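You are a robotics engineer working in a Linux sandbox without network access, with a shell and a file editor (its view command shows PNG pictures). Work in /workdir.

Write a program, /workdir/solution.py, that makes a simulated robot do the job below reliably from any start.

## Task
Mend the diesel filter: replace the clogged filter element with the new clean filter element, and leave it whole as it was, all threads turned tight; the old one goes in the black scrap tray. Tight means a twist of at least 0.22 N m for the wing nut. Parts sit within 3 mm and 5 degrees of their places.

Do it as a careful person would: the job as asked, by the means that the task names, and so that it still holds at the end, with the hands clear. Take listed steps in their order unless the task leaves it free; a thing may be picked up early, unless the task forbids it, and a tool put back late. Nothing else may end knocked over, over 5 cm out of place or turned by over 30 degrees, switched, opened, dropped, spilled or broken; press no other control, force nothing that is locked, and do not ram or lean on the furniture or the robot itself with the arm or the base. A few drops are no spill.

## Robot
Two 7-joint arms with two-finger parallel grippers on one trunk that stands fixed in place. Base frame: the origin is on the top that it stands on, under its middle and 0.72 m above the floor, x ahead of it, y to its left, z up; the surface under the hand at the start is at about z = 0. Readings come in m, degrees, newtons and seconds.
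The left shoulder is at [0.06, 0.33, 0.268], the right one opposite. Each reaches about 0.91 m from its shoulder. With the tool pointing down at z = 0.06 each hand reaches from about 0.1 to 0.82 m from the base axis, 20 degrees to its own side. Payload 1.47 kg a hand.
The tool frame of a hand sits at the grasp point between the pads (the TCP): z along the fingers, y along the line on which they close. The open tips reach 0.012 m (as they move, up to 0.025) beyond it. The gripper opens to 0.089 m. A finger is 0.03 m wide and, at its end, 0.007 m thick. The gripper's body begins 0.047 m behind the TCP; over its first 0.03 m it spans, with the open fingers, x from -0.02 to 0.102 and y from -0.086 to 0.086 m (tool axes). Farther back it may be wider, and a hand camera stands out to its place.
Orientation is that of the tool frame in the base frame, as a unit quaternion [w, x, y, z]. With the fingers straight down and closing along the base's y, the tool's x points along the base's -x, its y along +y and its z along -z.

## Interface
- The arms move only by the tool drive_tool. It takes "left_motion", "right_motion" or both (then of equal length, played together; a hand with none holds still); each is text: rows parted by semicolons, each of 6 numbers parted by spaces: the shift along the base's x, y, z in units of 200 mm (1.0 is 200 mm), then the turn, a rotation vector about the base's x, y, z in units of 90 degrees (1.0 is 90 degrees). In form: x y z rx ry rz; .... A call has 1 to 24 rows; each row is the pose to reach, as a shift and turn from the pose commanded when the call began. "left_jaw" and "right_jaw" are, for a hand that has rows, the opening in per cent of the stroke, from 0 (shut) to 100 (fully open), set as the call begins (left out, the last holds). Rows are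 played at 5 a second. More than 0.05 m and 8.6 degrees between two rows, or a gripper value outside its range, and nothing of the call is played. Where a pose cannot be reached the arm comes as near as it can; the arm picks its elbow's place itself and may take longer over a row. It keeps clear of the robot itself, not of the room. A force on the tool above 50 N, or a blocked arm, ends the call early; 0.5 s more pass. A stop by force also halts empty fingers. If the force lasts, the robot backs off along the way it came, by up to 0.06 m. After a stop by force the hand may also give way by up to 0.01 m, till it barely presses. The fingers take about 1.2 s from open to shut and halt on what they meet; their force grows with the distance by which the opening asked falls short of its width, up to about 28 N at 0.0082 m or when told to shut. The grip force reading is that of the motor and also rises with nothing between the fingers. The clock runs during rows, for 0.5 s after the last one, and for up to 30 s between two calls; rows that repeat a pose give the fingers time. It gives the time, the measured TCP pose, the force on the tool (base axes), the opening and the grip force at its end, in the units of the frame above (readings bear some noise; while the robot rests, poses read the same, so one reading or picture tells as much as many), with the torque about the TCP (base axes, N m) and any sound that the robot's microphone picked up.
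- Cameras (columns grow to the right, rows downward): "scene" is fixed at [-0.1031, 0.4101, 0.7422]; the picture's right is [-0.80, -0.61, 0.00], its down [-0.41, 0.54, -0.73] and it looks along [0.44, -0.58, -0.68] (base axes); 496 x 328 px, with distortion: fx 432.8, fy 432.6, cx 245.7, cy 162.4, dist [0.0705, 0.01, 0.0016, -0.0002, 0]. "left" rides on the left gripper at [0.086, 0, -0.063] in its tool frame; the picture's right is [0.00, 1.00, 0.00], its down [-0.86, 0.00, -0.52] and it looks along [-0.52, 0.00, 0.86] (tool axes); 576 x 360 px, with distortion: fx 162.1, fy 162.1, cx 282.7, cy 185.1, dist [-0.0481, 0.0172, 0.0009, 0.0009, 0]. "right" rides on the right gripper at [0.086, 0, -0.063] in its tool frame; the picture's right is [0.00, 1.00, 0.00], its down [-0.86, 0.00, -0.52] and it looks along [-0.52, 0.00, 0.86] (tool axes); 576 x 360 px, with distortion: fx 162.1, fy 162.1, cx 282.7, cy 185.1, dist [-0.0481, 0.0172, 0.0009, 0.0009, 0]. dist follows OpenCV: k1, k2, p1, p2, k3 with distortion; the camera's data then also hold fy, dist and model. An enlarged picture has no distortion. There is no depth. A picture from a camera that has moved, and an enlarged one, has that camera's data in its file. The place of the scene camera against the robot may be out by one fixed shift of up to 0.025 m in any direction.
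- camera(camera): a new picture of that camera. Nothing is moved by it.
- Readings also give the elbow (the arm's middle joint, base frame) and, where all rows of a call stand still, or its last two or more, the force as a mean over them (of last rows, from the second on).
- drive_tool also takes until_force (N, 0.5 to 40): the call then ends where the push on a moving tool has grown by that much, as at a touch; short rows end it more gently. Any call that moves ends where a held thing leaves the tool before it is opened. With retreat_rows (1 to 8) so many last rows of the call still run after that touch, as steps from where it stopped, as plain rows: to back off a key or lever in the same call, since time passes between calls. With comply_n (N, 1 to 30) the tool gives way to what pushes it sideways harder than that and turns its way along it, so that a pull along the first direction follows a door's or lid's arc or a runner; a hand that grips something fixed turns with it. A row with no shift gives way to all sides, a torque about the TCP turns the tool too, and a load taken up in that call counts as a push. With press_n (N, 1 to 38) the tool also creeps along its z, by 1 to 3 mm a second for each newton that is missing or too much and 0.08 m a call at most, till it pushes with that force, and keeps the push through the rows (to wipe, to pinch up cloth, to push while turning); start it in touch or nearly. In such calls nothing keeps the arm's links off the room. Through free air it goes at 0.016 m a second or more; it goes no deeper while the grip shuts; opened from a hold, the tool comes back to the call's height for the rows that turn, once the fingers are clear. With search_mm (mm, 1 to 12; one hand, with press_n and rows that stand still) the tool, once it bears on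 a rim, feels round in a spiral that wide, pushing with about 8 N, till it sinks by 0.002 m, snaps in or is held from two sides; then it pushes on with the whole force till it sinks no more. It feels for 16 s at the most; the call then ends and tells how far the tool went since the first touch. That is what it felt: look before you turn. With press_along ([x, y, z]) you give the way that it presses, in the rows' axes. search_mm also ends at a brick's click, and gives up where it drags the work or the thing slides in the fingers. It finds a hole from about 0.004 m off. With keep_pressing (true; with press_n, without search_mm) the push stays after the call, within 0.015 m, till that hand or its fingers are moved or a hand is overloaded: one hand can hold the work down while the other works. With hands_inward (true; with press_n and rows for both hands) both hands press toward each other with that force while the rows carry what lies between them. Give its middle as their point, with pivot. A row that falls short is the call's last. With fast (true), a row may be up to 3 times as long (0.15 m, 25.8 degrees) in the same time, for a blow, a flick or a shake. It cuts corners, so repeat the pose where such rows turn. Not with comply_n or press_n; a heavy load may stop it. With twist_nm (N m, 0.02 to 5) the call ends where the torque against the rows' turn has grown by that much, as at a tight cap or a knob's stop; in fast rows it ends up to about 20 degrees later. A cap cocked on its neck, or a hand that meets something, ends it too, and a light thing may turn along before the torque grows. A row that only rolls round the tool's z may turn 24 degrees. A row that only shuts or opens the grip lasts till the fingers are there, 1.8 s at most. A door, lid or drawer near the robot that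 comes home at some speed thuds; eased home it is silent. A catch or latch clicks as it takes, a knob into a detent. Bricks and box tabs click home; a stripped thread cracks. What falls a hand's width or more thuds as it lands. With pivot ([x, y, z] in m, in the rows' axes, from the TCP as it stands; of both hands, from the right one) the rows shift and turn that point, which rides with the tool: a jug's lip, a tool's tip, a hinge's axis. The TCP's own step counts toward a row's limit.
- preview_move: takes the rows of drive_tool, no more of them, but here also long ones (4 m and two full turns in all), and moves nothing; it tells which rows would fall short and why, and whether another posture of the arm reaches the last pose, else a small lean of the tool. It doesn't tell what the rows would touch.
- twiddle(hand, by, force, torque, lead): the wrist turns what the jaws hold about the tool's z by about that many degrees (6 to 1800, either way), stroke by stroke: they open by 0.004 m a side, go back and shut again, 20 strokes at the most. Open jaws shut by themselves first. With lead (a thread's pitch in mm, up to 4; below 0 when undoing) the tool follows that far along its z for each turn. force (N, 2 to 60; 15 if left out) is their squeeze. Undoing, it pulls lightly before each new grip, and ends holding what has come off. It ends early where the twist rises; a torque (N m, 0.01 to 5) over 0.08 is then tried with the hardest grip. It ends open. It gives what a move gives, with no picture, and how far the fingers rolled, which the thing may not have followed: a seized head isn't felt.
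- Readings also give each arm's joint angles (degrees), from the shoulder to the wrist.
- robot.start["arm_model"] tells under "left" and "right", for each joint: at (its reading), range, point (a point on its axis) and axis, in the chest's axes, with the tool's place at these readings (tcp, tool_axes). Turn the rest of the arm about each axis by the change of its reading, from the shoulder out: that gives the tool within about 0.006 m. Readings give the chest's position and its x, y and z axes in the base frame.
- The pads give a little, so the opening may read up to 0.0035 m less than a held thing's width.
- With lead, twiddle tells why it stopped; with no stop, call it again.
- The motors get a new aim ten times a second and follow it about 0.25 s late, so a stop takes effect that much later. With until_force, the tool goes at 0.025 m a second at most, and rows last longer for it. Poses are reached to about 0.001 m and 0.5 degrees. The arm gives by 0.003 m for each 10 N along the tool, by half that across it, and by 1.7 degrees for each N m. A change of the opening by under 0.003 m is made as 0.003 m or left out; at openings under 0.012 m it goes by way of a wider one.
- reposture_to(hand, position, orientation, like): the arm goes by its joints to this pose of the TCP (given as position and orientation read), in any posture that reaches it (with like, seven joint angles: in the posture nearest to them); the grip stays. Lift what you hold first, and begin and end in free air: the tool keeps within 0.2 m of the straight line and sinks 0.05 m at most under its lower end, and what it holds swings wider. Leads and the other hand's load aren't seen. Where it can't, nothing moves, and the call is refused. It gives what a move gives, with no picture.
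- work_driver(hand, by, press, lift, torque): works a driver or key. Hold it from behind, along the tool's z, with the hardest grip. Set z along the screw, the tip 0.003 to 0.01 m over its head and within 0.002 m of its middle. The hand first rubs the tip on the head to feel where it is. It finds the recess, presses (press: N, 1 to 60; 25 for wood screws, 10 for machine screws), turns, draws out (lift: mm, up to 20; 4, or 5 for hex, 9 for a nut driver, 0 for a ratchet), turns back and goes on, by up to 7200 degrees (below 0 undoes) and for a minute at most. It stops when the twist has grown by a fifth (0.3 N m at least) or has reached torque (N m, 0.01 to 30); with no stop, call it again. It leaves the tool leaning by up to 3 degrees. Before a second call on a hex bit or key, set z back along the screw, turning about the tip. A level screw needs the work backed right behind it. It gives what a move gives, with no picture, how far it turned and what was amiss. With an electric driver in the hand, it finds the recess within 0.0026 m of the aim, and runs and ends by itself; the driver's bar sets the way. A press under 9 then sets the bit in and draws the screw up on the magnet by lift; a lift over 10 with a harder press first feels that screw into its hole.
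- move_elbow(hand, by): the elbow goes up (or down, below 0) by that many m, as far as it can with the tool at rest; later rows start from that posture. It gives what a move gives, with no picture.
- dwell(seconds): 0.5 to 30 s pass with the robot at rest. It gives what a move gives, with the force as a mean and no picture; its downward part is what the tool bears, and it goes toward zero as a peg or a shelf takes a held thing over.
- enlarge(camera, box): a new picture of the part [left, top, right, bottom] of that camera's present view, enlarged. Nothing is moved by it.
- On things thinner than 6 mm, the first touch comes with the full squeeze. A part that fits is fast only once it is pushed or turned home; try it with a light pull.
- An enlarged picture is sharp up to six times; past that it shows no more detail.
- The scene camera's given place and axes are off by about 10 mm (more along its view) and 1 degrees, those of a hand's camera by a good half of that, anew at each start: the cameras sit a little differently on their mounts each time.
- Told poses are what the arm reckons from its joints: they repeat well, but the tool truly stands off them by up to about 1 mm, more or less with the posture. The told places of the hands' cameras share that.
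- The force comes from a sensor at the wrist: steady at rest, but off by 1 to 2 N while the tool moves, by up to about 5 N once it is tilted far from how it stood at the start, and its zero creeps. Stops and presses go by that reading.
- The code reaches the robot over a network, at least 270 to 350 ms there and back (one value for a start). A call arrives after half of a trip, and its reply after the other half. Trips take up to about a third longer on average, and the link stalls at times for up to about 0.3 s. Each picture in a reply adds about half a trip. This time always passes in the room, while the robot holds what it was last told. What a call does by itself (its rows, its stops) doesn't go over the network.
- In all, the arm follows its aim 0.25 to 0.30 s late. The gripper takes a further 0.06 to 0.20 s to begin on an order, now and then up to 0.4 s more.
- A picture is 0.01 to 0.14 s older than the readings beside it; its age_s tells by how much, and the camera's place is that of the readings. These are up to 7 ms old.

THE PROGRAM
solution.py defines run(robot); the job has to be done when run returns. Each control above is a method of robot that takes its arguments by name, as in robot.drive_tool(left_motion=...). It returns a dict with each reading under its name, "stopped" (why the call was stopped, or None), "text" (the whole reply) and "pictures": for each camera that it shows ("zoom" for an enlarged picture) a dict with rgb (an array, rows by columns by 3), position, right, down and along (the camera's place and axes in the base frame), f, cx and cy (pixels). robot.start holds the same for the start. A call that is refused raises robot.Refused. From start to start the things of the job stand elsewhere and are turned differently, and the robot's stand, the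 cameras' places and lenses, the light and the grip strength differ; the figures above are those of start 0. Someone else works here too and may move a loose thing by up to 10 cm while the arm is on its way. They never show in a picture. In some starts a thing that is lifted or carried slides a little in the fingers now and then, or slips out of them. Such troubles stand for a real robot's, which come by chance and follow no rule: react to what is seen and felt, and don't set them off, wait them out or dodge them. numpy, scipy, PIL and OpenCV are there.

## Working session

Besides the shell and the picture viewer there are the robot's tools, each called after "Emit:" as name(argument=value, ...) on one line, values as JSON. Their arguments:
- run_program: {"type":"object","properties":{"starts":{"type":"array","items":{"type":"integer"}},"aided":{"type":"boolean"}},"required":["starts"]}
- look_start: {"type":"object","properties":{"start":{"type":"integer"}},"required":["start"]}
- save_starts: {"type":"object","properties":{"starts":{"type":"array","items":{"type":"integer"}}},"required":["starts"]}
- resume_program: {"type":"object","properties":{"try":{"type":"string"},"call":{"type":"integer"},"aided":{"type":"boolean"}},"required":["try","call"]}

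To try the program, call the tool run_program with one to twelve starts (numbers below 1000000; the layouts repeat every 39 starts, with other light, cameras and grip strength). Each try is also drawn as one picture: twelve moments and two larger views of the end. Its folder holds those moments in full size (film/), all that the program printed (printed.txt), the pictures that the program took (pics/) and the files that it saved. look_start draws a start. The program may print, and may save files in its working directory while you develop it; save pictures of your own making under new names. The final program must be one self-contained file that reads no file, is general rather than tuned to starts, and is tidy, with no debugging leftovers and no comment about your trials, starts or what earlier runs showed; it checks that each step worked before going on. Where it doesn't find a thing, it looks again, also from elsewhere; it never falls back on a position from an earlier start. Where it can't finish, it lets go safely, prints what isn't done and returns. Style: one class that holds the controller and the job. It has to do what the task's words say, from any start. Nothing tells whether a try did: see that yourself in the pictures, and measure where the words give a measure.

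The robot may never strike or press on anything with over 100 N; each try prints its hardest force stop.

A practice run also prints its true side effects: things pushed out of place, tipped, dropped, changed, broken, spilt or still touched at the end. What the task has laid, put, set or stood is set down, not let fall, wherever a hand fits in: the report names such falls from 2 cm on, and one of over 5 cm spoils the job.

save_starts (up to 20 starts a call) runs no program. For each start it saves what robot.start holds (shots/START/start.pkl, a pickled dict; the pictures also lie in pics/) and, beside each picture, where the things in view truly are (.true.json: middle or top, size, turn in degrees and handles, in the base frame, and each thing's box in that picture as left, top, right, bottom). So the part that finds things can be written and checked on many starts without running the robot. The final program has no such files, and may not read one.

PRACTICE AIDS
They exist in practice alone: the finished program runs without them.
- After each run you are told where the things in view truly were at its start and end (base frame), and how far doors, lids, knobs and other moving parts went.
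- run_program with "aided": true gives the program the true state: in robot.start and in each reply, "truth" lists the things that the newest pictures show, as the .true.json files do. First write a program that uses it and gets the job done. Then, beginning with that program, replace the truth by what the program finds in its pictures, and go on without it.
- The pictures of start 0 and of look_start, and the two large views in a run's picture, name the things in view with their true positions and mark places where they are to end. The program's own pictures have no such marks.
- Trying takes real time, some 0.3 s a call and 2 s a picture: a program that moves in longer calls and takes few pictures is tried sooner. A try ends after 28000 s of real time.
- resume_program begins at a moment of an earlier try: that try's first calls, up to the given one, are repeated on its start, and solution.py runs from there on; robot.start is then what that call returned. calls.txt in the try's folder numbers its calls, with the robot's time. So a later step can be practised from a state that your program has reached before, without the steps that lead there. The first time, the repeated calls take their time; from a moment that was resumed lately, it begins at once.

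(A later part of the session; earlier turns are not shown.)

```bash
cd /workdir && cat src/c_job.py | sed -n 1,520p
```

```text
# ---------------------------------------------------------------- the robot at its job

class Mechanic:
    """Works with one arm at a time, the other folded away. A step that fails raises RuntimeError and is tried again."""

    def __init__(self, robot):
        self.robot = robot
        self.readings = dict(robot.start)
        self.lenses = {}                # the first view of each hand's camera, to aim enlargements with
        for self.hand in SIDES:
            picture = robot.start["pictures"][self.hand]
            mount = told_mount(picture, self.tcp, self.tool)
            self.lenses[self.hand] = make_view(picture, self.tcp, self.tool, self.gap, mount)
        self.mounts = {}                # each camera's true mount, once it is measured
        self.walls = np.zeros((0, 3))
        self.bare = np.zeros(MAP.shape[:2], bool)
        self.leaflet = []               # posts that stand for the leaflet
        self.snags = {hand: [] for hand in SIDES}       # stances beyond which an arm has not got
        self.found = {}                 # the poses of the things that are not in the hand
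        self.stack = ["old", "cup", "lid", "nut"]
        self.scrapped = False           # whether the clogged element has been set down in the tray
        self.load = None                # what the hand holds: its name, and its pose in the tool's frame

    # ------------------------------------------------------------ readings

    def call(self, control, **arguments):
        try:
            reply = getattr(self.robot, control)(**arguments)
        except self.robot.Refused as refusal:
            raise RuntimeError(f"{control} was refused: {refusal}") from refusal
        self.readings.update(reply)
        return reply

    def reading(self, name):
        return np.array(self.readings[f"{self.hand}_{name}"])

    @property
    def tcp(self):
        return self.reading("position")

    @property
    def tool(self):
        return Rotation.from_quat(np.roll(self.reading("orientation"), -1)).as_matrix()

    @property
    def gap(self):
        return float(self.reading("finger_gap"))

    @property
    def stance(self):
        """The present stance; its yaw runs on beyond half a turn as the wrist's joint does."""
        tool = self.tool
        yaw = yaw_at(self.hand, self.tcp, SIDES[self.hand] * self.reading("joint angles")[6])
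        yaw += wrap(heading(tool[:, 1]) - 90 - yaw)
        return np.r_[self.tcp, yaw, np.degrees(np.arctan2(tool[2, 0], -tool[2, 2]))]

    @property
    def held(self):
        """The pose of the load in the base frame."""
        return make_pose(self.tcp + self.tool @ self.load.place, self.tool @ self.load.axes)

    def twist(self):
        """The torque with which the nut holds back against tightening, as a mean of several readings."""
        return np.mean([self.call("dwell", seconds=0.5)[f"{self.hand}_torque"][2] for _ in range(5)])

    # ------------------------------------------------------------ moving

    def drive(self, rows, gap=None, **options):
        """Play rows of shifts and turns; True if the touch, twist or search that was asked for has ended them."""
        options[f"{self.hand}_motion"] = "; ".join(" ".join(f"{x:.5f}" for x in row / ROW_UNITS) for row in rows)
        if gap is not None:
            options[f"{self.hand}_jaw"] = 100 * min(float(gap) / STROKE, 1)
        reply = self.call("drive_tool", **options)
        stopped = reply["stopped"] or ""
        if "left the tool" in stopped or (self.load and self.gap < 0.002):
            self.load = None
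            raise RuntimeError("the part has slipped from the fingers")
        as_asked = "asked" in stopped or "search_mm" in options
        if any("out of reach" in key for key in reply) or (stopped and not as_asked):
            self.snags[self.hand].append(self.stance)
            raise RuntimeError(stopped or "the arm could not follow its way")
        return bool(stopped)

    def set_jaws(self, gap, **options):
        self.drive(np.zeros((2, 6)), gap, **options)

    def follow(self, stances, step=0.035, gap=None, **options):
        """Move through one or more stances; True if a touch has ended the move."""
        stances = spaced(np.vstack([self.stance, stances]), step)
        for part in np.array_split(stances, 1 + (len(stances) - 1) // 22):
            turns = Rotation.from_matrix(tool_axes(part) @ self.tool.T).as_rotvec(degrees=True)
            rows = np.c_[part[:, :3] - self.tcp, turns]
            if self.drive([*rows, rows[-1]], gap, **options):
                return True
        return False

    def feel(self, stance, force=3, step=0.003):
        """Move slowly toward a stance; True if something is touched on the way."""
        return self.follow(stance, step, until_force=force)

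    def settle(self, stance):
        for _ in range(3):
            if np.linalg.norm(self.tcp - stance[:3]) > 0.0006:
                self.follow(stance)

    def raise_elbow(self):
        """Bring the arm back into one upright plane if its elbow has drifted aside; near a wall, do so early."""
        elbow = self.reading("elbow")
        to_wall = np.min(self.walls[:, 2] - self.walls[:, :2] @ elbow[:2], initial=1)
        drift = np.linalg.norm(elbow - arm_balls(self.hand, self.stance[None])[0, 6, :3])
        if drift > (0.06 if to_wall > 0.22 else 0.03):
            self.call("move_elbow", hand=self.hand, by=0.3)

    def spin(self, angle, step, rise=0, gap=None, **options):
        """Turn the tool about the upright by rows of that step; True if a twist has ended the turn."""
        count = int(abs(angle) / step) + 1
        rows = np.linspace(np.zeros(6), (0, 0, rise, 0, 0, angle), count + 1)[1:]
        return self.drive(rows, gap, **options)

    def cruising_height(self):
        hang = np.linalg.norm(points_of(THINGS[self.load.name], self.load), axis=1).max() if self.load else 0
        return CRUISE + max(hang, FINGER_TIPS)

    def swing_to(self, stance):
        """Go to a stance by the joints, ending with the whole arm in one upright plane."""
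        orientation = np.roll(Rotation.from_matrix(tool_axes(stance)).as_quat(), 1)
        self.call("reposture_to", hand=self.hand, position=stance[:3].tolist(), orientation=orientation.tolist(),
                  like=upright_joints(self.hand, stance).tolist())
        if np.linalg.norm(self.tcp - stance[:3]) > 0.02:
            raise RuntimeError(f"the {self.hand} arm has not reached its posture")

    def rise(self, height=0):
        top = self.stance
        top[2] = max(top[2], height, self.cruising_height())
        self.follow(within_reach(self.hand, np.linspace(self.stance, top, 8)), 0.02)
        if points_outward(self.hand, top) or top[4] > 45:
            self.swing_to(np.r_[self.stance[:4], 0])

    def travel(self, goal, gap=None):
        """Go to a stance over the tops of things, by the route that has most room."""
        if points_outward(self.hand, self.stance) or self.stance[4] > 45:
            self.rise()
        if points_outward(self.hand, goal):
            above = np.r_[goal[:2], self.cruising_height(), goal[3:]]
            self.travel(np.r_[above[:4], 0], gap)
            self.swing_to(above)
            self.follow(goal, 0.02)
            return
        start = self.stance
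        goal = np.r_[goal[:3], yaw_at(self.hand, goal[:3], roll_at(self.hand, goal)), goal[4]]
        level = max(start[2], goal[2], self.cruising_height())
        heights = (level, level + 0.06, level + 0.12, self.cruising_height())
        routes = [route(self.hand, start, goal, height, bow) for height in heights for bow in BOWS]

        def crowding(legs):
            room = self.clearance(self.hand, np.vstack(legs)[4:-4], max(self.gap, gap or 0), reach=False)
            return np.sum(np.maximum(ROOMY - 0.01 - room, 0) ** 2).round(5)

        legs = [leg for leg in min(routes, key=crowding) if np.any(np.ptp(leg, axis=0) > (0.002, 0.002, 0.002, 1, 1))]
        for leg in legs:
            options = dict(gap=gap) if leg is legs[-1] else {}
            if options and self.clearance(self.hand, leg[-4:], gap or self.gap, reach=False).min() < -0.005:
                options["until_force"] = 10
            if self.follow(leg[1:], **options):
                self.snags[self.hand].append(self.stance)
                raise RuntimeError("the hand has met something on its way")
            self.raise_elbow()
        if gap is not None and abs(self.gap - min(gap, STROKE)) > 0.004:
            self.set_jaws(gap)

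    def swing_through(self, stops):
        for stop in stops:
            self.swing_to(polar_stance(self.hand, *stop))

    def use(self, hand):
        """Fold the working arm away and bring out the other, unless it is the one that is wanted."""
        if hand != self.hand:
            self.travel(polar_stance(self.hand, *FOLDING[0]))
            self.swing_through(FOLDING[1:])
            self.hand = hand
            self.swing_through(FOLDING[-2::-1])

    # ------------------------------------------------------------ room to move

    def clearance(self, hand, stances, gap, ignore=(), reach=True):
        """For each stance, the least gap from the arm and its load to anything that it must not touch."""
        load = []
        if self.load:
            thing = THINGS[self.load.name]
            load = [(*middle_of(thing, self.load), max(thing.radius, thing.height / 2) + 0.005)]
        arm, grip = arm_balls(hand, stances), hand_balls(stances, gap, load)
        balls = np.concatenate([arm[:, 5:], grip], 1)
        other = "left" if hand == "right" else "right"
        rest = polar_stance(other, *FOLDING[-1])[None]
        posts = self.leaflet + [post for name, pose in self.found.items() if name not in [*ignore, *self.stack]
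                                for post in posts_of(THINGS[name], pose)]
        if "filter" in self.found and "filter" not in ignore:
            posts += [(*self.found["filter"].place[:2], part.radius, part.seat + part.height + 0.008)
                      for part in map(THINGS.get, self.stack)]
        to_walls = (self.walls[:, 2] - balls[..., :2] @ self.walls[:, :2].T - balls[..., 3:]).min((1, 2))
        to_walls -= 0.0015 * sideways_lean(hand, stances)
        gaps = [np.minimum(to_walls, 4 * to_walls),
                gaps_to_posts(balls, np.reshape(posts, (-1, 4))),
                gaps_to_balls(balls, POLE) - 0.01,
                gaps_to_balls(balls, np.vstack([arm_balls(other, rest)[0], hand_balls(rest, STROKE)[0]])) - 0.04,
                gaps_to_balls(np.concatenate([arm[:, -2:], grip], 1), arm[:, :5]) + 0.01,
                (balls[:, :15, 2] - balls[:, :15, 3]).min(1) + 0.01]
        for snag in self.snags[hand]:
            apart = np.c_[stances[:, :2] - snag[:2], 0.001 * wrap(stances[:, 3] - snag[3])]
            gaps.append(np.linalg.norm(apart, axis=1) - 0.03)
        if reach:
            span = np.linalg.norm(arm_plane(hand, stances)[2], axis=1)
            gaps += [span - SHORTEST_REACH, LONGEST_REACH - span]
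        return np.min(gaps, 0)

    def room(self, hand, stances, gap, ignore=()):
        """For each stance, the room there and on the way down to it; far below 0 where it strains the wrist."""
        on_the_way = [shifted(stances, 0.15 * UP)]
        if stances[:, 4].any():
            on_the_way += [drawn_back(stances, 0.055), shifted(stances, 0.18 * UP) * (1, 1, 1, 1, 0)]
        rooms = [self.clearance(hand, shifted(stances, lift * UP), gap, ignore) for lift in (0, 0.04)]
        rooms += [self.clearance(hand, above, gap, ignore, reach=False) for above in on_the_way]
        return np.minimum(np.min(rooms, 0), ROOMY) - strains_wrist(hand, stances)

    def easiest(self, hand, stances, gap, ignore=(), costs=0):
        """The stance with most room, and that room; the costs and the roll of the wrist count against a stance."""
        rooms = self.room(hand, stances, gap, ignore)
        index = np.argmax(rooms - costs - 5e-5 * abs(roll_at(hand, stances)))
        best = stances[index]
        return np.r_[best[:3], yaw_at(hand, best[:3], roll_at(hand, best)), best[4]], rooms[index]

    def best_hold(self, hand, name, ignore=()):
        """The best way to take a part, with its stance and merit. One that merely moves the part is the last choice."""
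        choices = holds(THINGS[name], self.found[name])
        for index, hold in enumerate(choices):
            hold.stance, room = self.easiest(hand, hold.stances, hold.width + 0.025, [name, *ignore])
            hold.index, hold.merit = index, min(room, room / 10) - hold.cost if hold.cost else room
            if hold.merit > 0:
                return hold
        return max(choices, key=lambda hold: hold.merit)

    def stroke_middle(self, hand):
        """The roll round which the hand has most room to wind the nut, and that room."""
        place = self.found["filter"].place + (THINGS["nut"].seat + THINGS["nut"].grip) * UP
        rolls = np.arange(-LARGEST_ROLL, LARGEST_ROLL + 1, 15)
        room = self.clearance(hand, stances_at(place, yaw_at(hand, place, rolls)), NUT_GAP, ["filter"])
        rooms = {middle: min(room[abs(rolls - middle) <= 120].min(), ROOMY) for middle in (0, 15, -15, 30, -30)}
        return max(rooms.items(), key=lambda item: item[1])

    def stud_stances(self, name):
        place = self.found["filter"].place + (THINGS[name].seat + THINGS[name].grip) * UP
        return stances_at(place, range(0, 360, 10))

    def tray_stances(self, tcp_height):
        tray = self.found["tray"]
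        offsets = np.array([(x, y, 0) for x in (0, -0.02, 0.02) for y in (0, -0.02, 0.02)])
        return stances_at(tray.place + offsets @ tray.axes.T + tcp_height * UP, range(0, 360, 15))

    def room_at_tray(self, hand, name):
        return self.easiest(hand, self.tray_stances(THINGS[name].grip), THINGS[name].width + 0.02, ["tray"])[1]

    def room_at_stud(self, hand, name):
        room = self.easiest(hand, self.stud_stances(name), THINGS[name].width + 0.02, ["filter"])[1]
        return min(room, self.stroke_middle(hand)[1]) if name == "nut" else room

    def has_room(self, room_at, name):
        """Whether the working hand has room for a part at a place, or nearly as much as the other hand."""
        return room_at(self.hand, name) >= min(0, max(room_at(hand, name) for hand in SIDES) - KEEP_HAND)

    def choose_hand(self, name, room_at=None):
        """Take the hand with most room to fetch a part and bring it to a place; the working one has the preference."""

        def merit(hand):
            room = self.room_at_stud(hand, name) if name in self.stack else self.best_hold(hand, name).merit
            return min(room, max(room_at(hand, name), -0.02) if room_at else ROOMY) + KEEP_HAND * (hand == self.hand)

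        self.use(max(SIDES, key=merit))
        if self.hand not in self.mounts:
            self.calibrate_camera()

    def free_spots(self, tilt):
        """Points on the bare bench with room round them, the best first. A hand that tilts outward needs far ones."""
        normals = self.walls[:, :2].T
        near_side = np.min([shoulder[:2] @ normals for shoulder in SHOULDERS.values()], 0)
        reach = np.linalg.norm((MAP - SHOULDERS[self.hand])[..., :2], axis=-1)
        usable = (MAP[..., :2] @ normals > near_side + 0.07).all(-1) & (MAP[..., 0] > 0.13)
        usable &= (reach > 0.23) & (reach < 0.57 + 0.001 * max(tilt, 0))
        points = MAP[usable]
        room = 0.01 * cv2.distanceTransform(self.bare.astype(np.uint8), cv2.DIST_L2, 5)[usable] + 0.02
        for name, pose in self.found.items():
            x, y, radius, _ = posts_of(THINGS[name], pose)[0]
            room = np.minimum(room, np.hypot(points[:, 0] - x, points[:, 1] - y) - radius)
        merits = np.minimum(room, 0.1) - 0.1 * np.linalg.norm(points - self.found["filter"].place, axis=1)
        merits -= 2 * np.maximum(0.23 + 0.004 * tilt - reach[usable], 0)
        order = np.argsort(-merits)
        spots = spread_out(points[order][room[order] > 0.06], 0.035, 30 if tilt else 12)
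        if not spots:
            raise RuntimeError("there is no free spot on the bench")
        return np.array(spots)

    # ------------------------------------------------------------ looking

    def look(self, point=None, size=0):
        """A view from the working hand: the whole of it, or enlarged to a field of that size round a point."""
        if point is None:
            picture = self.call("camera", camera=self.hand)["pictures"][self.hand]
        else:
            lens = self.lenses[self.hand]
            point = lens.tcp + lens.tool @ ((point - self.tcp) @ self.tool)
            depth = max((point - lens.eye) @ lens.axes[2], 0.02)
            share = np.clip(size * lens.picture["f"] / depth / lens.size[1], 0.17, 1)
            corner = np.clip(project(lens, point) - share * lens.size / 2, 0, (1 - share) * lens.size)
            box = np.r_[corner, corner + share * lens.size].round().astype(int).tolist()
            picture = self.call("enlarge", camera=self.hand, box=box)["pictures"]["zoom"]
        mount = self.mounts.get(self.hand, self.lenses[self.hand].mount)
        return make_view(picture, self.tcp, self.tool, self.gap, mount)

    def fit(self, view, name, poses, reach):
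        """The pose in which the view shows a thing at rest, near one of the given poses; None if it does not."""
        body = filter_body(self.stack) if name == "filter" else THINGS[name].body
        fit = locate(view, body, poses, reach, (0.02, 0.02, 0, 0, 0, 6))
        if name in PARTS:
            propped = refine(view, body, fit.place, fit.axes, (0.005, 0.005, 0.005, 4, 4, 4), (6, 4, 3, 2))
            raised = bottom_of(THINGS[name], propped) - bottom_of(THINGS[name], fit)
            if propped.score > fit.score + 0.1 and abs(raised) < 0.009:
                fit = propped
        return fit if self.convincing(view, name, fit) else None

    def convincing(self, view, name, fit, least=0.32):
        """Whether the edges fit and the colours agree; less colour will do for a sure fit of an upright thing."""
        least_share = 0.2 if fit.score > SURE and is_upright(fit) else 0.3
        return fit.score > least and (name == "filter" or colour_share(view, THINGS[name], fit) > least_share)

    def fits_near(self, view, name, point, reach):
        """The fits for a thing near a point of the bench, the tray or the filter's plate: for each way in which it
        can rest by itself and, if none is sure, for a part that leans against something."""
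        thing = THINGS[name]
        floors = [THINGS[under].floor for under in ("tray", "filter")
                  if under in self.found and under != name and lies_over(point, THINGS[under], self.found[under])]
        point = np.r_[point[:2], max(floors, default=0)]
        fits = [self.fit(view, name, poses_over(point, thing, resting_angles(thing, tilt)), reach)
                for tilt in thing.tilts]
        if name in PARTS and not any(fit and fit.score > SURE for fit in fits):
            poses = poses_over(point, thing, leaning_angles(thing))
            fit = locate(view, thing.body, poses, 0.8 * reach, (0.005, 0.005, 0.002, 12, 12, 12))
            if self.convincing(view, name, fit, SURE) and abs(bottom_of(thing, fit) - point[2]) < 0.009:
                fits.append(fit)
        return fits

    def recognise(self, view, name):
        """Look closely at whatever may be the thing in a whole view, and note the best fit."""
        thing, fits = THINGS[name], [self.found.pop(name, None)]
        points = patches(view, thing, self.found, MAP[~self.bare])
        if name in HIDING_PLACES:
            under, places = HIDING_PLACES[name]
            points += list(self.found[under].place + places @ self.found[under].axes.T)
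        for point in points:
            close = self.look(point, 2 * max(thing.radius, thing.height / 2) + 0.08)
            fits += self.fits_near(close, name, point, 0.05 if thing.radius > 0.025 else 0.025)
            if any(fit and fit.score > SURE + 0.07 for fit in fits):
                break
        if any(fits):
            self.found[name] = max(filter(None, fits), key=lambda fit: fit.score)

    def search(self, *names, least_views=0):
        """Look over the bench from one place after another until the things are found for sure."""
        names = [name for name in names if name not in self.found]
        for count, place in enumerate(LOOKOUTS):
            missing = [name for name in names if name not in self.found or self.found[name].score < SURE]
            if not missing and count >= least_views:
                return
            stance = within_reach(self.hand, stances_at(place, [180]))
            if self.clearance(self.hand, stance, self.gap, reach=False)[0] > 0.02:
                self.travel(stance[0])
                view = self.look()
                self.bare |= bare_bench(view, MAP)
                for name in missing:
                    self.recognise(view, name)
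        for name in names:
            if name not in self.found:
                raise RuntimeError(f"the {THINGS[name].label} is not to be seen")

    def survey(self):
        """Find the things of the job, and take whatever else hides the bench for the leaflet."""
        self.search("filter", "new", "tray", least_views=3)
        within_walls = (MAP[..., :2] @ self.walls[:, :2].T < self.walls[:, 2] - 0.03).all(-1)
        hidden = ~self.bare & within_walls & (MAP[..., 0] > 0.2)
        for name, pose in self.found.items():
            hidden &= np.linalg.norm(MAP - pose.place, axis=-1) > THINGS[name].radius + 0.03
        broad = cv2.dilate(cv2.erode(hidden.astype(np.uint8), square(7)), square(11)) > 0
        hidden &= broad & (np.linalg.norm(MAP, axis=-1) < 0.7)
        self.leaflet = leaflet_posts(MAP[::2, ::2][hidden[::2, ::2]], self.walls[0])

    def see_again(self, name):
        """Measure a thing that is in view afresh, and return the view. Fails where it is no longer there."""
        thing, pose = THINGS[name], self.found.pop(name)
        if name == "filter":
            view = self.look(pose.place + 0.11 * UP, 0.11)
        else:
            view = self.look(middle_of(thing, pose), 2 * max(thing.radius, thing.height / 2) + 0.035)
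        fits = self.fits_near(view, name, middle_of(thing, pose), 0.02) if name in PARTS else []
        if not fits or not is_upright(pose):
            fits.append(self.fit(view, name, turned(pose, (0, -8, 8)), 0.02))
        if not any(fits):
            raise RuntimeError(f"the {thing.label} is not where it was")
        fit = self.found[name] = max(filter(None, fits), key=lambda fit: fit.score)
        if not thing.blocks:
            fit.axes = turned_like(fit.axes, pose.axes)
        return view

    def on_stud(self, view, name):
        """The pose in which the view shows a part on the stud, at its seat or caught above it; None if it does not."""
        thing, stud = THINGS[name], self.found["filter"]
        poses = turned(make_pose(stud.place + thing.seat * UP, stud.axes), range(0, 180 if thing.blocks else 1, 4))
        fit = locate(view, thing.body, poses, 0, (0, 0, 0.005, 0, 0, 6), np.arange(0, 0.012, 0.001))
        if self.convincing(view, name, fit, 0.25):
            return fit
        fit = locate(view, thing.body, poses[::3], 0.004, (0.003, 0.003, 0.005, 4, 4, 6), np.arange(0, 0.04, 0.002))
        return fit if self.convincing(view, name, fit) else None

    def calibrate_camera(self):
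        """Measure how the working hand's camera sits on its mount, from several views of the filter."""
        stud, views = self.found["filter"], []
        middle = self.stroke_middle(self.hand)[0]
        for back, aside, height, roll in CALIBRATION:
            stance = stances_at(stud.place + height * UP, [yaw_at(self.hand, stud.place, middle + roll)])[0]
            stance = within_reach(self.hand, shifted(stance, -tool_axes(stance) @ (back, aside, 0))[None])
            if self.clearance(self.hand, stance, NUT_GAP, ["filter"], reach=False)[0] > 0.005:
                self.travel(stance[0], NUT_GAP)
                views.append(self.look(stud.place + 0.1 * UP, 0.15))
        if len(views) < 3:
            raise RuntimeError("there is no room to look at the filter")
        del self.found["filter"]
        mount, fit = calibrate(views, filter_body(self.stack), stud.place, stud.axes)
        if fit.score < 0.32:
            raise RuntimeError("the views of the filter do not agree")
        self.mounts[self.hand], self.found["filter"] = mount, fit

    def see_load(self, may_have_slid=True):
        """Measure how the upright load sits in the fingers."""
        thing, pose = THINGS[self.load.name], self.held
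        view = self.look(middle_of(thing, pose), max(2 * thing.radius, thing.height) + 0.015)
        if may_have_slid:
            slides = np.arange(-0.014, 0.005, 0.001)
            fit = locate(view, thing.body, [(pose.place, pose.axes)], 0, (0, 0, 0.005, 0, 0, 0), slides)
            if abs(fit.place[2] - pose.place[2]) > 0.0012:
                pose = fit
        poses = turned(pose, range(-28, 29, 4) if thing.blocks else (0,))
        fit = locate(view, thing.body, poses, 0.003, (0.003, 0.003, 0, 0, 0, 6))
        if self.convincing(view, self.load.name, fit):
            self.load.place, self.load.axes = (fit.place - self.tcp) @ self.tool, self.tool.T @ fit.axes

    # ------------------------------------------------------------ handling parts

    def carrying(self, points, yaws):
        """The stances that bring the load over each point, with its lowest part at the point's height."""
        stances = stances_at(points, yaws, self.load.release)
        axes = tool_axes(stances)
        lowest = (points_of(THINGS[self.load.name], self.load) @ axes[0, 2]).min()
        centre = self.load.place if self.load.purpose == "fitting" else middle_of(THINGS[self.load.name], self.load)
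        stances[:, :3] -= np.c_[(axes @ centre)[:, :2], np.full(len(stances), lowest)]
        return stances

    def hover(self, stance):
        """Bring the laden hand over a stance, a little back from it so that the camera sees what lies below."""
        back = -STAND_OFF * tool_axes(stance)[:, 0] * (1, 1, 0)
        over = shifted(stance, (self.cruising_height() - stance[2]) * UP)
        room = self.clearance(self.hand, shifted(over, back)[None], self.gap, ["filter"], reach=False)[0]
        self.travel(over if room < 0.01 else shifted(over, back))

    def shut_on(self, width, purpose="fitting"):
        """Shut the fingers and check their gap. On a fallen or cramped part the hand gives way as they shut."""
        self.set_jaws(0, **({} if purpose == "fitting" else dict(comply_n=6)))
        if not (0.003 if purpose == "moving" else width - 0.005) < self.gap < width + 0.005:
            raise RuntimeError("the fingers have missed their hold")

    def take_over(self, name, pose, release=0, purpose="fitting"):
        """Note that the fingers hold a part that lay in that pose."""
        self.load = SimpleNamespace(name=name, place=(pose.place - self.tcp) @ self.tool, axes=self.tool.T @ pose.axes,
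                                    release=release, purpose=purpose)
        self.found.pop(name, None)
        if name in self.stack:
            self.stack.remove(name)
        if purpose == "fitting":
            self.see_load(may_have_slid=False)

    def let_go(self):
        """Open the fingers and return the pose in which the load is left."""
        pose, self.load = self.held, None
        self.set_jaws(self.gap + 0.02)
        return pose

    def grip_at(self, stance, width, purpose="fitting"):
        self.follow(drawn_back(stance, 0.035))
        if not self.feel(stance):
            self.settle(stance)
        elif purpose != "moving" or np.linalg.norm(self.tcp - stance[:3]) > 0.013:
            raise RuntimeError("the open fingers have met something")
        self.shut_on(width, purpose)

    def go_over_stud(self, name):
        gap = NUT_GAP if name == "nut" else THINGS[name].width + 0.02
        stance, _ = self.easiest(self.hand, self.stud_stances(name), gap, ["filter"])
        stance[2] = self.cruising_height()
        self.travel(stance, gap)

    def inspect(self, name):
        """Bring the open hand over the stud, measure the filter afresh and return the pose of its top part."""
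        self.go_over_stud(name)
        pose = self.on_stud(self.see_again("filter"), name)
        if not pose:
            self.stack.remove(name)
            raise RuntimeError(f"the {THINGS[name].label} is not on the stud")
        return pose

    def lift_from_stud(self, name):
        thing, pose = THINGS[name], self.inspect(name)
        if pose.place[2] < thing.seat + 0.002:
            pose.place[2] = thing.seat
        self.grip_at(np.r_[pose.place + thing.grip * UP, self.stance[3], 0], thing.width)
```

```bash
cd /workdir && cat src/c_job.py | sed -n 521,1100p
```

```text
        self.take_over(name, pose)
        if self.feel(shifted(self.stance, 0.015 * UP), 15):
            self.let_go()
            self.stack.append(name)
            raise RuntimeError(f"the {thing.label} does not come off")
        self.rise()

    def take_as_planned(self, name, planned):
        """Measure a part from close by and grip it; False if it turns out to need another hold."""
        was_upright = is_upright(self.found[name])
        self.see_again(name)
        if is_upright(self.found[name]) != was_upright:
            return False
        hold = holds(THINGS[name], self.found[name])[planned.index]
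        turns = abs(wrap(hold.stances[:, 3:] - planned.stance[3:])).max(1)
        if turns.min() > 20:
            return False
        self.grip_at(hold.stances[turns.argmin()], hold.width, hold.purpose)
        self.take_over(name, self.found[name], hold.release, hold.purpose)
        return True

    def pick_up(self, name):
        """Take a part from the bench. A stance from which it cannot be seen or gripped is avoided from then on."""
        for _ in range(3):
            planned = self.best_hold(self.hand, name)
            if planned.merit < -0.04:
                raise RuntimeError(f"there is no room to take the {THINGS[name].label}")
            self.travel(drawn_back(planned.stance, 0.055), planned.width + 0.025)
            try:
                if self.take_as_planned(name, planned):
                    return self.follow(shifted(self.stance, 0.02 * UP), 0.01)
            except RuntimeError:
                self.snags[self.hand].append(planned.stance)
                raise
        raise RuntimeError(f"the views of the {THINGS[name].label} do not agree")

    def fetch(self, name):
        """Take a part from the bench, first setting a loose neighbour aside if that is in the way."""
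        merit = self.best_hold(self.hand, name).merit
        for other in ("nut", "cup", "lid", "new"):
            crowded = merit < -0.004 and other in self.found
            if crowded and self.best_hold(self.hand, name, [other]).merit > merit + 0.004:
                self.pick_up(other)
                self.set_aside()
                break
        self.pick_up(name)

    def set_down(self, stance):
        """Lower the load until it touches down near that stance, let go, draw back and see that it stands there."""
        name = self.load.name
        self.travel(shifted(stance, 0.09 * UP))
        touched = self.feel(shifted(stance, 0.02 * UP), 6, 0.005) or self.feel(shifted(stance, -0.008 * UP), 2.5)
        if not touched or self.tcp[2] > stance[2] + 0.018:
            self.bare &= np.linalg.norm((MAP - self.held.place)[..., :2], axis=-1) > 0.05
            raise RuntimeError(f"the {THINGS[name].label} does not touch down where it should")
        slid = (self.tcp[2] - stance[2]) * UP
        pose = self.let_go()
        self.found[name] = make_pose(pose.place - slid, pose.axes)
        self.follow(drawn_back(self.stance, 0.055), 0.02)
        self.see_again(name)

    def set_aside(self):
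        """Set the load on a free spot. If it will not stand upright there, lay it turned for a hold that rights it."""
        spots = self.free_spots(self.load.release)
        rolls = np.zeros(1) if self.load.release > 10 else np.arange(-LARGEST_ROLL, LARGEST_ROLL + 1, 20)
        stances = np.vstack([self.carrying(spot, yaw_at(self.hand, spot, rolls)) for spot in spots])
        costs = np.repeat(np.linspace(0, 0.006, len(spots)), len(rolls))
        axis = tool_axes(stances) @ self.load.axes[:, 2]
        if axis[0, 2] < 0.5:
            righting = np.c_[stances[:, :3], heading(axis) + 180, np.full(len(stances), -25)]
            costs += 2e-4 * abs(roll_at(self.hand, righting))
            costs -= self.room(self.hand, righting, self.gap + 0.025).clip(-0.1, 0.01)
        self.set_down(self.easiest(self.hand, stances, self.gap + 0.025, costs=costs)[0])

    def set_in_tray(self):
        for again in (False, True):
            tray = self.found["tray"]
            stances = self.tray_stances(0.004)
            stances = self.carrying(stances[::24, :3], stances[:24, 3])
            costs = 0.2 * np.linalg.norm(stances[:, :2] - tray.place[:2], axis=1)
            stance, _ = self.easiest(self.hand, stances, self.gap + 0.02, ["tray"], costs)
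            if not again:
                self.hover(stance)
                self.see_again("tray")
        self.set_down(stance)
        self.scrapped = True

    def is_put_away(self, name):
        """Whether a part lies on the bench, or the clogged element in the tray; one that fell in is set anew."""
        if name not in self.found or name != "old":
            return name in self.found
        middle = middle_of(THINGS[name], self.found[name])
        inside = lies_over(middle, THINGS["tray"], self.found["tray"]) and middle[2] < 0.05
        return inside and (self.scrapped or self.best_hold(self.hand, name).merit < 0)

    def lower_till_it_rests(self, stance):
        """Feel down toward a stance, and go on past mere rubbing for as long as the load still sinks."""
        self.feel(stance, 4, 0.002)
        for _ in range(4):
            before = self.tcp[2]
            if not self.feel(stance, 7, 0.002) and self.tcp[2] < stance[2] + 0.003:
                raise RuntimeError(f"nothing bears the {THINGS[self.load.name].label} where its seat should be")
            if self.tcp[2] > before - 0.001:
                return

    def slip_on_stud(self):
        """Lower the load over the stud until it rests on its seat, or the nut on the start of the thread."""
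        name = self.load.name
        thing, stud = THINGS[name], self.found["filter"]
        seat = THREAD_START if name == "nut" else thing.seat
        if name == "nut":
            yaw = yaw_at(self.hand, stud.place, self.stroke_middle(self.hand)[0] - 90)
        else:
            stances = self.stud_stances(name)
            as_before = self.stance[3] + heading(stud.axes[:, 0]) - heading(self.held.axes[:, 0])
            stances[:, 3] += as_before
            costs = 0 if name == "new" else 1e-4 * abs(wrap(stances[:, 3] - as_before))
            yaw = self.easiest(self.hand, stances, self.gap + 0.02, ["filter"], costs)[0][3]
        self.hover(self.carrying(stud.place, [yaw])[0])
        self.see_again("filter")
        self.see_load()
        heights = np.array([CRUISE, STUD_TOP + 0.012, seat - 0.006])
        high, low, goal = self.carrying(self.found["filter"].place + heights[:, None] * UP, [yaw])
        self.follow(high)
        self.settle(low)
        for spiral in (0, 4, 6):
            if spiral:      # the part bears on the stud's end, so it feels round for the way in
                self.drive(np.zeros((2, 6)), press_n=6, search_mm=spiral)
                goal = np.r_[self.tcp[:2], self.carrying((seat - 0.006) * UP, [yaw])[0, 2:]]
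            self.lower_till_it_rests(goal)
            self.see_load()
            if self.held.place[2] < min(seat + 0.012, STUD_TOP - 0.005):
                self.stack.append(name)
                return self.let_go()
        self.rise()
        self.set_aside()
        raise RuntimeError(f"the {thing.label} does not go onto the stud")

    # ------------------------------------------------------------ the wing nut

    def grip_nut(self, roll):
        """Bring the fingers round to the wings, as near to that roll as they allow, and shut them on the hub."""
        nut, pose = THINGS["nut"], None
        if self.tcp[2] < STUD_TOP + 0.035 and np.linalg.norm((self.tcp - self.found["filter"].place)[:2]) < 0.005:
            self.set_jaws(NUT_GAP)
            self.spin(-180 * np.round((roll - roll_at(self.hand, self.stance)) / 180), 22)
            pose = self.on_stud(self.see_again("filter"), "nut")
        pose = pose or self.inspect("nut")
        yaw = yaw_at(self.hand, pose.place, roll)
        stance = np.r_[pose.place + nut.grip * UP, yaw + wrap(2 * (heading(pose.axes[:, 0]) - yaw)) / 2, 0]
        self.follow(np.r_[stance[:2], self.tcp[2], stance[3:]])
        if self.tcp[2] > stance[2] + 0.005 and self.feel(stance):
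            raise RuntimeError("the open fingers have met something")
        self.settle(stance)
        self.shut_on(nut.width)
        return pose

    def wind(self, angle, step, **options):
        """Turn the nut and follow its thread; above 0 undoes it."""
        return self.spin(angle, step, PITCH * angle / 360, **options)

    def pull_at_nut(self):
        """Try the nut with a light pull; True if it has come off the stud."""
        start = self.stance
        self.feel(shifted(start, 0.005 * UP), 5, 0.001)
        if self.tcp[2] > start[2] + 0.002 and not self.feel(shifted(start, 0.018 * UP), 10, 0.002):
            return True
        self.feel(start, 5, 0.001)
        return False

    def unscrew_nut(self):
        middle = self.stroke_middle(self.hand)[0]
        for _ in range(24):
            pose = self.grip_nut(middle + 30)
            place, axes = (pose.place - self.tcp) @ self.tool, self.tool.T @ pose.axes
            stroke = roll_at(self.hand, self.stance) - middle + 90
            if pose.place[2] < THREAD_START - 0.0025:
                self.wind(stroke, 20)
                continue
            if not self.pull_at_nut():
                self.wind(min(stroke, 180), 7.6, twist_nm=0.2)
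                if not self.pull_at_nut():
                    continue
            self.take_over("nut", make_pose(self.tcp + self.tool @ place, self.tool @ axes))
            return self.rise()
        raise RuntimeError("the wing nut does not come off")

    def snug_up(self, last_roll):
        """Tighten by small steps; True once the nut holds back hard enough, False if it needs a new grip."""
        twists = [0]
        while len(twists) < 17 and roll_at(self.hand, self.stance) < last_roll:
            self.wind(-3.5, 2)
            twists.append(self.twist())
            if twists[-1] > TIGHT or min(twists[-4:]) > FIRM:
                return True
        return False

    def tighten_nut(self):
        self.put_on("nut")
        middle = self.stroke_middle(self.hand)[0]
        for _ in range(24):
            self.grip_nut(middle - 30)
            stroke = max(roll_at(self.hand, self.stance) - middle - 90, -180)
            if self.wind(stroke, 7.6, twist_nm=0.15) and self.snug_up(middle + 120):
                self.set_jaws(NUT_GAP)
                if self.inspect("nut").place[2] < THINGS["nut"].seat + 0.0025:
                    return
                self.unscrew_nut()
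                raise RuntimeError("the wing nut came fast before it was down on the lid")
        raise RuntimeError("the wing nut does not come tight")

    # ------------------------------------------------------------ the job

    def track_down(self, name):
        """Find whatever has been lost from sight; a dropped part may have fallen back onto the stud."""
        if self.load and self.load.name != name:
            self.set_aside()
        self.search("filter", *(["tray"] if name == "old" else []))
        if name not in self.found and name not in self.stack and not self.load:
            self.go_over_stud(name)
            if self.on_stud(self.look(self.found["filter"].place + 0.11 * UP, 0.11), name):
                self.stack.append(name)
            else:
                self.search(name)

    def take_off(self, name):
        """Bring a part from the stud to the bench, or the clogged element to the scrap tray."""
        self.track_down(name)
        for _ in range(4):
            if self.is_put_away(name):
                return
            if not self.load:
                self.choose_hand(name, self.room_at_tray if name == "old" else None)
                if name not in self.stack:
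                    self.fetch(name)
                elif name == "nut":
                    self.unscrew_nut()
                else:
                    self.lift_from_stud(name)
            if name == "old" and self.has_room(self.room_at_tray, name):
                self.set_in_tray()
            else:
                self.set_aside()
        raise RuntimeError(f"the {THINGS[name].label} does not come to its place")

    def put_on(self, name):
        """Bring a part from the bench to its seat, standing it up first if it has fallen over."""
        thing = THINGS[name]
        self.track_down(name)
        for _ in range(7):
            if name in self.stack:
                if self.inspect(name).place[2] < (THREAD_START if name == "nut" else thing.seat) + 0.0025:
                    return
                self.lift_from_stud(name)
            elif not self.load:
                self.choose_hand(name, self.room_at_stud if is_upright(self.found[name]) else None)
                self.fetch(name)
            if self.load.purpose != "fitting" or not self.has_room(self.room_at_stud, name):
                self.set_aside()
            else:
                self.slip_on_stud()
        raise RuntimeError(f"the {thing.label} does not come to its seat")

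    def get_ready(self):
        """Find the walls, draw both arms back (first the one that reaches farther across) and fold the left away."""
        for view in self.lenses.values():
            self.bare |= bare_bench(view, MAP)
        self.walls = find_walls(self.bare)
        for self.hand in sorted(SIDES, key=lambda hand: -SIDES[hand] * self.readings[f"{hand}_position"][1]):
            self.rise(FOLDING[0][2])
            self.swing_through(FOLDING[:1])
        self.hand = "left"
        self.swing_through(FOLDING[1:])
        self.hand = "right"

    def back_off(self):
        """Get clear of the work, with the load if there is one."""
        if not self.load:
            self.set_jaws(min(self.gap + 0.02, STROKE) if self.gap > 0.002 else 0.04)
        self.raise_elbow()
        self.rise()

    def attempt(self, step, *arguments):
        """Try a step till it works, backing off between tries; later ones begin from the arm's ready stance."""
        for failures in range(TRIES):
            try:
                if failures > 0:
                    self.back_off()
                if failures > 1:
                    self.travel(polar_stance(self.hand, *FOLDING[0]))
                return step(*arguments)
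            except RuntimeError as trouble:
                if failures == TRIES - 1:
                    raise
                print(f"Trying again: {trouble}.")

    def leave(self):
        """Lay down whatever is still held and take the hand away."""
        try:
            self.back_off()
            if self.load:
                self.attempt(lambda: self.load and self.set_aside())
            self.rise(0.33)
        except RuntimeError as trouble:
            print(f"The hand could not be taken clear: {trouble}.")

    def mend_filter(self):
        steps = [("get ready", self.get_ready), ("survey the bench", self.survey)]
        steps += [(f"take off the {THINGS[name].label}", self.take_off, name) for name in ("nut", "lid", "cup", "old")]
        steps += [(f"put on the {THINGS[name].label}", self.put_on, name) for name in ("new", "cup", "lid", "nut")]
        steps += [("tighten the wing nut", self.tighten_nut)]
        try:
            while steps:
                self.attempt(*steps[0][1:])
                steps.pop(0)
            print("The filter has its clean element and is tight; the clogged element is in the scrap tray.")
        except RuntimeError as trouble:
            print(f"Giving up: {trouble}. Not done: {', '.join(step[0] for step in steps)}.")
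        self.leave()


def run(robot):
    Mechanic(robot).mend_filter()
```

```bash
cd /workdir && grep -n "" runs/035_start113/log.txt | tail -130 | head -95 | cut -c1-220; sed -n 210,253p runs/035_start113/calls.txt | cut -c1-150
```

```text
93: 285 #155   set_down
94: 298 #159      feel 6 to z 46.0 free p=[361.1 -309.5 46.3] yaw=-166 roll=-10 tilt=0 F=[-0.6 -0.3 -0.1] Tz=-0.01 gap=18.0 j3=7
95: 300 #160      feel 2.5 to z 18.0 TOUCH p=[360.8 -309.9 26.4] yaw=-166 roll=-10 tilt=-0 F=[-0.4 -0.1 -0.1] Tz=-0.01 gap=18.0 j3=7
96: 303 #163      fit[26] nut ok s=0.53 c=0.52 [360.5 -309.8 0.0] y12 t0 err=[0.5 0.2 -0.5] tilt=0
97: 303 #163      fit[26] nut NO s=0.20 c=0.29 [338.3 -300.3 9.0] y12 t90 err=[-19.4 -1.6 -3.0] tilt=0
98: 303 #163      fit[26] nut NO s=0.32 c=0.33 [360.7 -309.8 11.5] y-77 t112 err=[-9.7 -2.0 -4.9] tilt=0
99: 303 #163      fit[26] nut NO s=0.23 c=0.40 [367.3 -308.6 23.0] y-167 t180 err=[7.3 1.4 -0.5] tilt=0
100: 303 #163 take_off lid
101: 303 #163  choose lid {'right': (35, 24), 'left': (35, 10)}
102: 303 #163  use right
103: 303 #163  lift_from_stud lid
104: 312 #166     fit[27] filter ok s=0.62 c=0.58 [233.7 49.7 0.0] y16 t0 err=[-0.3 0.7 -0.0] tilt=0
105: 312 #166     fit[27] lid ok s=0.56 c=0.95 [233.7 49.7 45.8] y16 t0 err=[-0.3 0.7 -0.7] tilt=0
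106: 318 #168     feel 3 to z 145.5 free p=[234.2 49.8 145.5] yaw=-110 roll=-5 tilt=0 F=[-0.4  0.   0.2] Tz=-0.01 gap=49.0 j3=37
107: 320 #169     shut p=[234.1 49.9 145.6] yaw=-110 roll=-5 tilt=0 F=[-1.3  0.3  0. ] Tz=-0.01 gap=29.9 j3=37
108: 320 #170     fit[28] lid ok s=0.47 c=0.86 [234.1 49.9 46.0] y16 t0 err=[0.1 0.9 -0.5] tilt=0
109: 320 #170     load [-0.6 -0.2 99.6]
110: 322 #171     feel 15 to z 160.6 free p=[233.5 49.1 160.7] yaw=-110 roll=-5 tilt=0 F=[-0.3 -0.1 -2.6] Tz=-0.01 gap=29.9 j3=37
111: 325 #172  set_aside
112: 325 #172     easiest right [400.6 120.3 99.8] roll 10 tilt 0 merit 35
113: 325 #172   set_down
114: 333 #175      feel 6 to z 119.8 free p=[400.4 120.8 119.5] yaw=-137 roll=10 tilt=-0 F=[-0.3 -0.1 -2.5] Tz=-0.01 gap=29.9 j3=30
115: 335 #176      feel 2.5 to z 91.8 TOUCH p=[400.7 120.4 99.7] yaw=-137 roll=10 tilt=0 F=[-0.3 -0.2 -2.3] Tz=-0.01 gap=29.9 j3=29
116: 338 #179      fit[29] lid ok s=0.64 c=0.99 [400.6 120.4 0.0] y-0 t0 err=[-0.4 0.4 -0.5] tilt=0
117: 338 #179      fit[29] lid NO s=0.22 c=0.83 [360.7 99.4 39.5] y120 t93 err=[-1.8 1.7 -7.9] tilt=0
118: 338 #179      fit[29] lid NO s=0.32 c=0.75 [408.7 127.4 72.7] y-46 t134 err=[-15.7 -14.5 -3.2] tilt=0
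119: 338 #179 take_off cup
120: 338 #179  choose cup {'right': (35, 4), 'left': (35, 35)}
121: 338 #179  use right
122: 338 #179  lift_from_stud cup
123: 344 #182     fit[30] filter ok s=0.69 c=0.22 [233.4 49.1 0.0] y16 t0 err=[-0.6 0.1 -0.0] tilt=0
124: 344 #182     fit[30] cup ok s=0.56 c=0.96 [233.4 49.1 97.1] y16 t0 err=[-0.6 0.1 0.1] tilt=0
125: 350 #184     feel 3 to z 127.0 free p=[233.7 49.3 126.9] yaw=-110 roll=-5 tilt=-0 F=[-0.6  0.2  0.2] Tz=-0.01 gap=43.6 j3=40
126: 351 #185     shut p=[233.8 49.3 127.0] yaw=-110 roll=-5 tilt=-0 F=[-0.3  0.1  0.4] Tz=-0.01 gap=24.1 j3=40
127: 351 #186     fit[31] cup ok s=0.45 c=0.70 [233.7 48.8 97.0] y16 t0 err=[-0.3 -0.2 0.0] tilt=0
128: 351 #186     load [-0.5 0.1 30.0]
129: 354 #187     feel 15 to z 142.0 free p=[234.1 49.1 142.1] yaw=-110 roll=-5 tilt=-0 F=[-0.2  0.2 -0.9] Tz=-0.01 gap=24.1 j3=40
130: 356 #188  set_aside
131: 356 #188     easiest right [310.5 -430.0 30.0] roll -10 tilt 0 merit 35
132: 356 #188   set_down
133: 368 #192      feel 6 to z 50.0 free p=[310.9 -429.8 50.0] yaw=-192 roll=-10 tilt=0 F=[-0.1  0.1 -0.8] Tz=-0.01 gap=24.1 j3=-8
134: 370 #193      feel 2.5 to z 22.0 TOUCH p=[311.1 -429.9 29.7] yaw=-192 roll=-10 tilt=-0 F=[-0.1  0.3  0.6] Tz=-0.01 gap=24.1 j3=-9
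135: 374 #196      fit[32] cup ok s=0.80 c=0.98 [311.3 -429.8 0.0] y-0 t0 err=[0.3 0.2 -0.0] tilt=0
136: 374 #196      fit[32] cup NO s=0.24 c=0.78 [319.2 -434.2 18.9] y-132 t123 err=[3.1 0.3 6.6] tilt=0
137: 374 #196      fit[32] cup ok s=0.45 c=0.90 [314.8 -431.2 9.1] y180 t177 err=[3.5 -1.4 -6.9] tilt=0
138: 374 #196 take_off old
139: 374 #196  choose old {'right': (35, 18), 'left': (35, 16)}
140: 374 #196  use right
141: 374 #196  lift_from_stud old
142: 381 #199     fit[33] filter ok s=0.65 c=0.22 [233.7 49.5 0.0] y16 t0 err=[-0.3 0.5 -0.0] tilt=0
143: 381 #199     fit[33] old ok s=0.63 c=0.95 [233.7 49.5 21.8] y16 t0 err=[-0.3 0.5 -0.7] tilt=0
144: 387 #201     feel 3 to z 107.5 free p=[234.4 49.5 107.6] yaw=-110 roll=-5 tilt=-0 F=[-0.2  0.   0. ] Tz=-0.01 gap=73.1 j3=35
145: 391 #204     shut p=[233.8 49.2 107.7] yaw=-110 roll=-5 tilt=0 F=[0.  0.  0.6] Tz=-0.01 gap=53.6 j3=35
146: 391 #205     fit[34] old ok s=0.52 c=0.85 [233.8 49.2 22.0] y16 t0 err=[-0.2 0.2 -0.5] tilt=0
147: 391 #205     load [-0.0 -0.0 85.7]
148: 394 #206     feel 15 to z 122.7 free p=[234.0 49.0 122.8] yaw=-110 roll=-5 tilt=0 F=[-0.2  0.1 -1.3] Tz=-0.01 gap=53.6 j3=35
149: 396 #207  set_in_tray
150: 396 #207     easiest right [209.1 -175.5 89.7] roll 1 tilt 0 merit 20
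151: 401 #209   elbow [ 37.2 -66.9   5.4 155.5   4.8  91.3  -5.7]
152: 401 #210     fit[35] tray ok s=0.65 c=1.01 [198.7 -205.2 0.0] y109 t0 err=[0.7 -2.2 -0.0] tilt=0
153: 401 #210     easiest right [210.9 -179.7 89.7] roll -0 tilt 0 merit 18
154: 401 #210   set_down
155: 404 #212    elbow [ 36.2 -56.1   5.9 151.9   4.8  83.9  -6.1]
156: 407 #214    elbow [ 36.8 -55.1   7.5 166.1   6.6  69.3  -6.4]
157: 411 #215      feel 6 to z 109.7 free p=[210.9 -179.9 109.6] yaw=-135 roll=0 tilt=0 F=[-0.3  0.2 -0.8] Tz=-0.01 gap=53.6 j3=9
158: 413 #216      feel 2.5 to z 81.7 TOUCH p=[211.6 -179.0 89.8] yaw=-135 roll=-0 tilt=0 F=[-0.3 -0.1  0.3] Tz=-0.01 gap=53.6 j3=10
159: 417 #219      fit[36] old ok s=0.66 c=1.01 [211.2 -179.1 4.5] y-0 t0 err=[0.2 -0.1 -0.0] tilt=0
160: 417 #219      fit[36] old NO s=0.24 c=0.99 [209.8 -127.3 31.5] y17 t90 err=[9.4 15.8 -10.5] tilt=0
161: 417 #219 put_on new
162: 417 #219  choose new {'right': (35, 3), 'left': (35, 5)}
163: 417 #219  use right
164: 417 #219  fetch new
165: 417 #219   pick_up new
166: 417 #219      hold fitting [251.3 242.5 85.5] roll 2 tilt 0 release 0 merit 19.9
167: 421 #221    elbow [ 36.4 -56.3   7.  162.4   6.2  73.9  -6.6]
168: 426 #224      fit[37] new ok s=0.79 c=0.95 [255.6 237.7 0.0] y-0 t0 err=[-0.4 -0.3 -0.5] tilt=0
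169: 426 #224      fit[37] new NO s=0.21 c=0.82 [238.1 260.1 27.0] y15 t90 err=[-8.2 -14.1 -11.0] tilt=0
170: 431 #226      feel 3 to z 85.5 TOUCH p=[255.5 238.0 91.5] yaw=-110 roll=1 tilt=-0 F=[0.1 0.  1. ] Tz=-0.02 gap=78.1 j3=23
171: 431 #226    FAIL pick_up the open fingers have met something p=[255.5 238.0 91.5] yaw=-110 roll=1 tilt=-0 F=[0.1 0.  1. ] Tz=-0.02 gap=78.1 j3=23
172:Trying again: the open fingers have met something.
173: 431 #226 back_off
174: 432 #227    TIGHT -24 right [255.4 238.0 91.4] [-109.8   -0.1]
175: 435 #228 put_on new
176: 435 #228  choose new {'right': (35, 3), 'left': (35, 5)}
177: 435 #228  use right
178: 435 #228  fetch new
179: 435 #228   pick_up new
180: 435 #228      hold fitting [255.6 237.7 85.5] roll -59 tilt 0 release 0 merit 24.5
181: 435 #228      TIGHT -23 right [255.4 238.0 206.0] [-106.6    0. ]
182: 441 #231    elbow [ 50.9  32.1  25.1  90.8 -14.9  60.5 -50. ]
183: 441 #232      fit[38] new NO s=0.04 c=0.00 [250.0 217.0 0.0] y-0 t0 err=[54.0 -57.0 -0.5] tilt=0
184: 441 #232      fit[38] new NO s=0.06 c=0.17 [264.3 193.3 27.0] y-136 t90 err=[42.3 -53.7 -11.0] tilt=0
185: 441 #232      fit[38] new NO s=0.13 c=0.00 [242.1 209.8 13.6] y96 t30 err=[46.7 -45.1 7.9] tilt=0
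186: 441 #232    FAIL pick_up the clean element is not where it was p=[255.5 237.9 140.6] yaw=-50 roll=-59 tilt=0 F=[0.1 0.4 0.2] Tz=-0.02 gap=78.1 j3=25
187:Trying again: the clean element is not where it was.
210 401.0 s enlarge
211 402.9 s drive_tool
212 404.0 s move_elbow
213 405.6 s drive_tool
214 406.7 s move_elbow
215 410.7 s drive_tool
216 413.3 s drive_tool
217 415.1 s drive_tool
218 416.7 s drive_tool
219 417.0 s enlarge
220 419.6 s drive_tool
221 420.7 s move_elbow
222 424.3 s drive_tool
223 425.7 s drive_tool
224 426.0 s enlarge
225 427.8 s drive_tool
226 430.9 s drive_tool
227 432.5 s drive_tool
228 434.7 s drive_tool
229 437.9 s drive_tool
230 439.3 s drive_tool
231 440.6 s move_elbow
232 440.8 s enlarge
233 444.9 s drive_tool
234 446.7 s drive_tool
235 449.3 s drive_tool
236 450.5 s drive_tool
237 451.7 s drive_tool
238 452.8 s drive_tool
239 454.0 s drive_tool
240 455.2 s drive_tool
241 456.4 s drive_tool
242 457.6 s drive_tool
243 458.8 s drive_tool
244 459.9 s drive_tool
245 461.1 s drive_tool
246 462.3 s drive_tool
247 463.5 s drive_tool
248 464.7 s drive_tool
249 465.9 s drive_tool
250 467.0 s drive_tool
251 468.2 s drive_tool
252 469.4 s drive_tool
253 470.6 s drive_tool
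```

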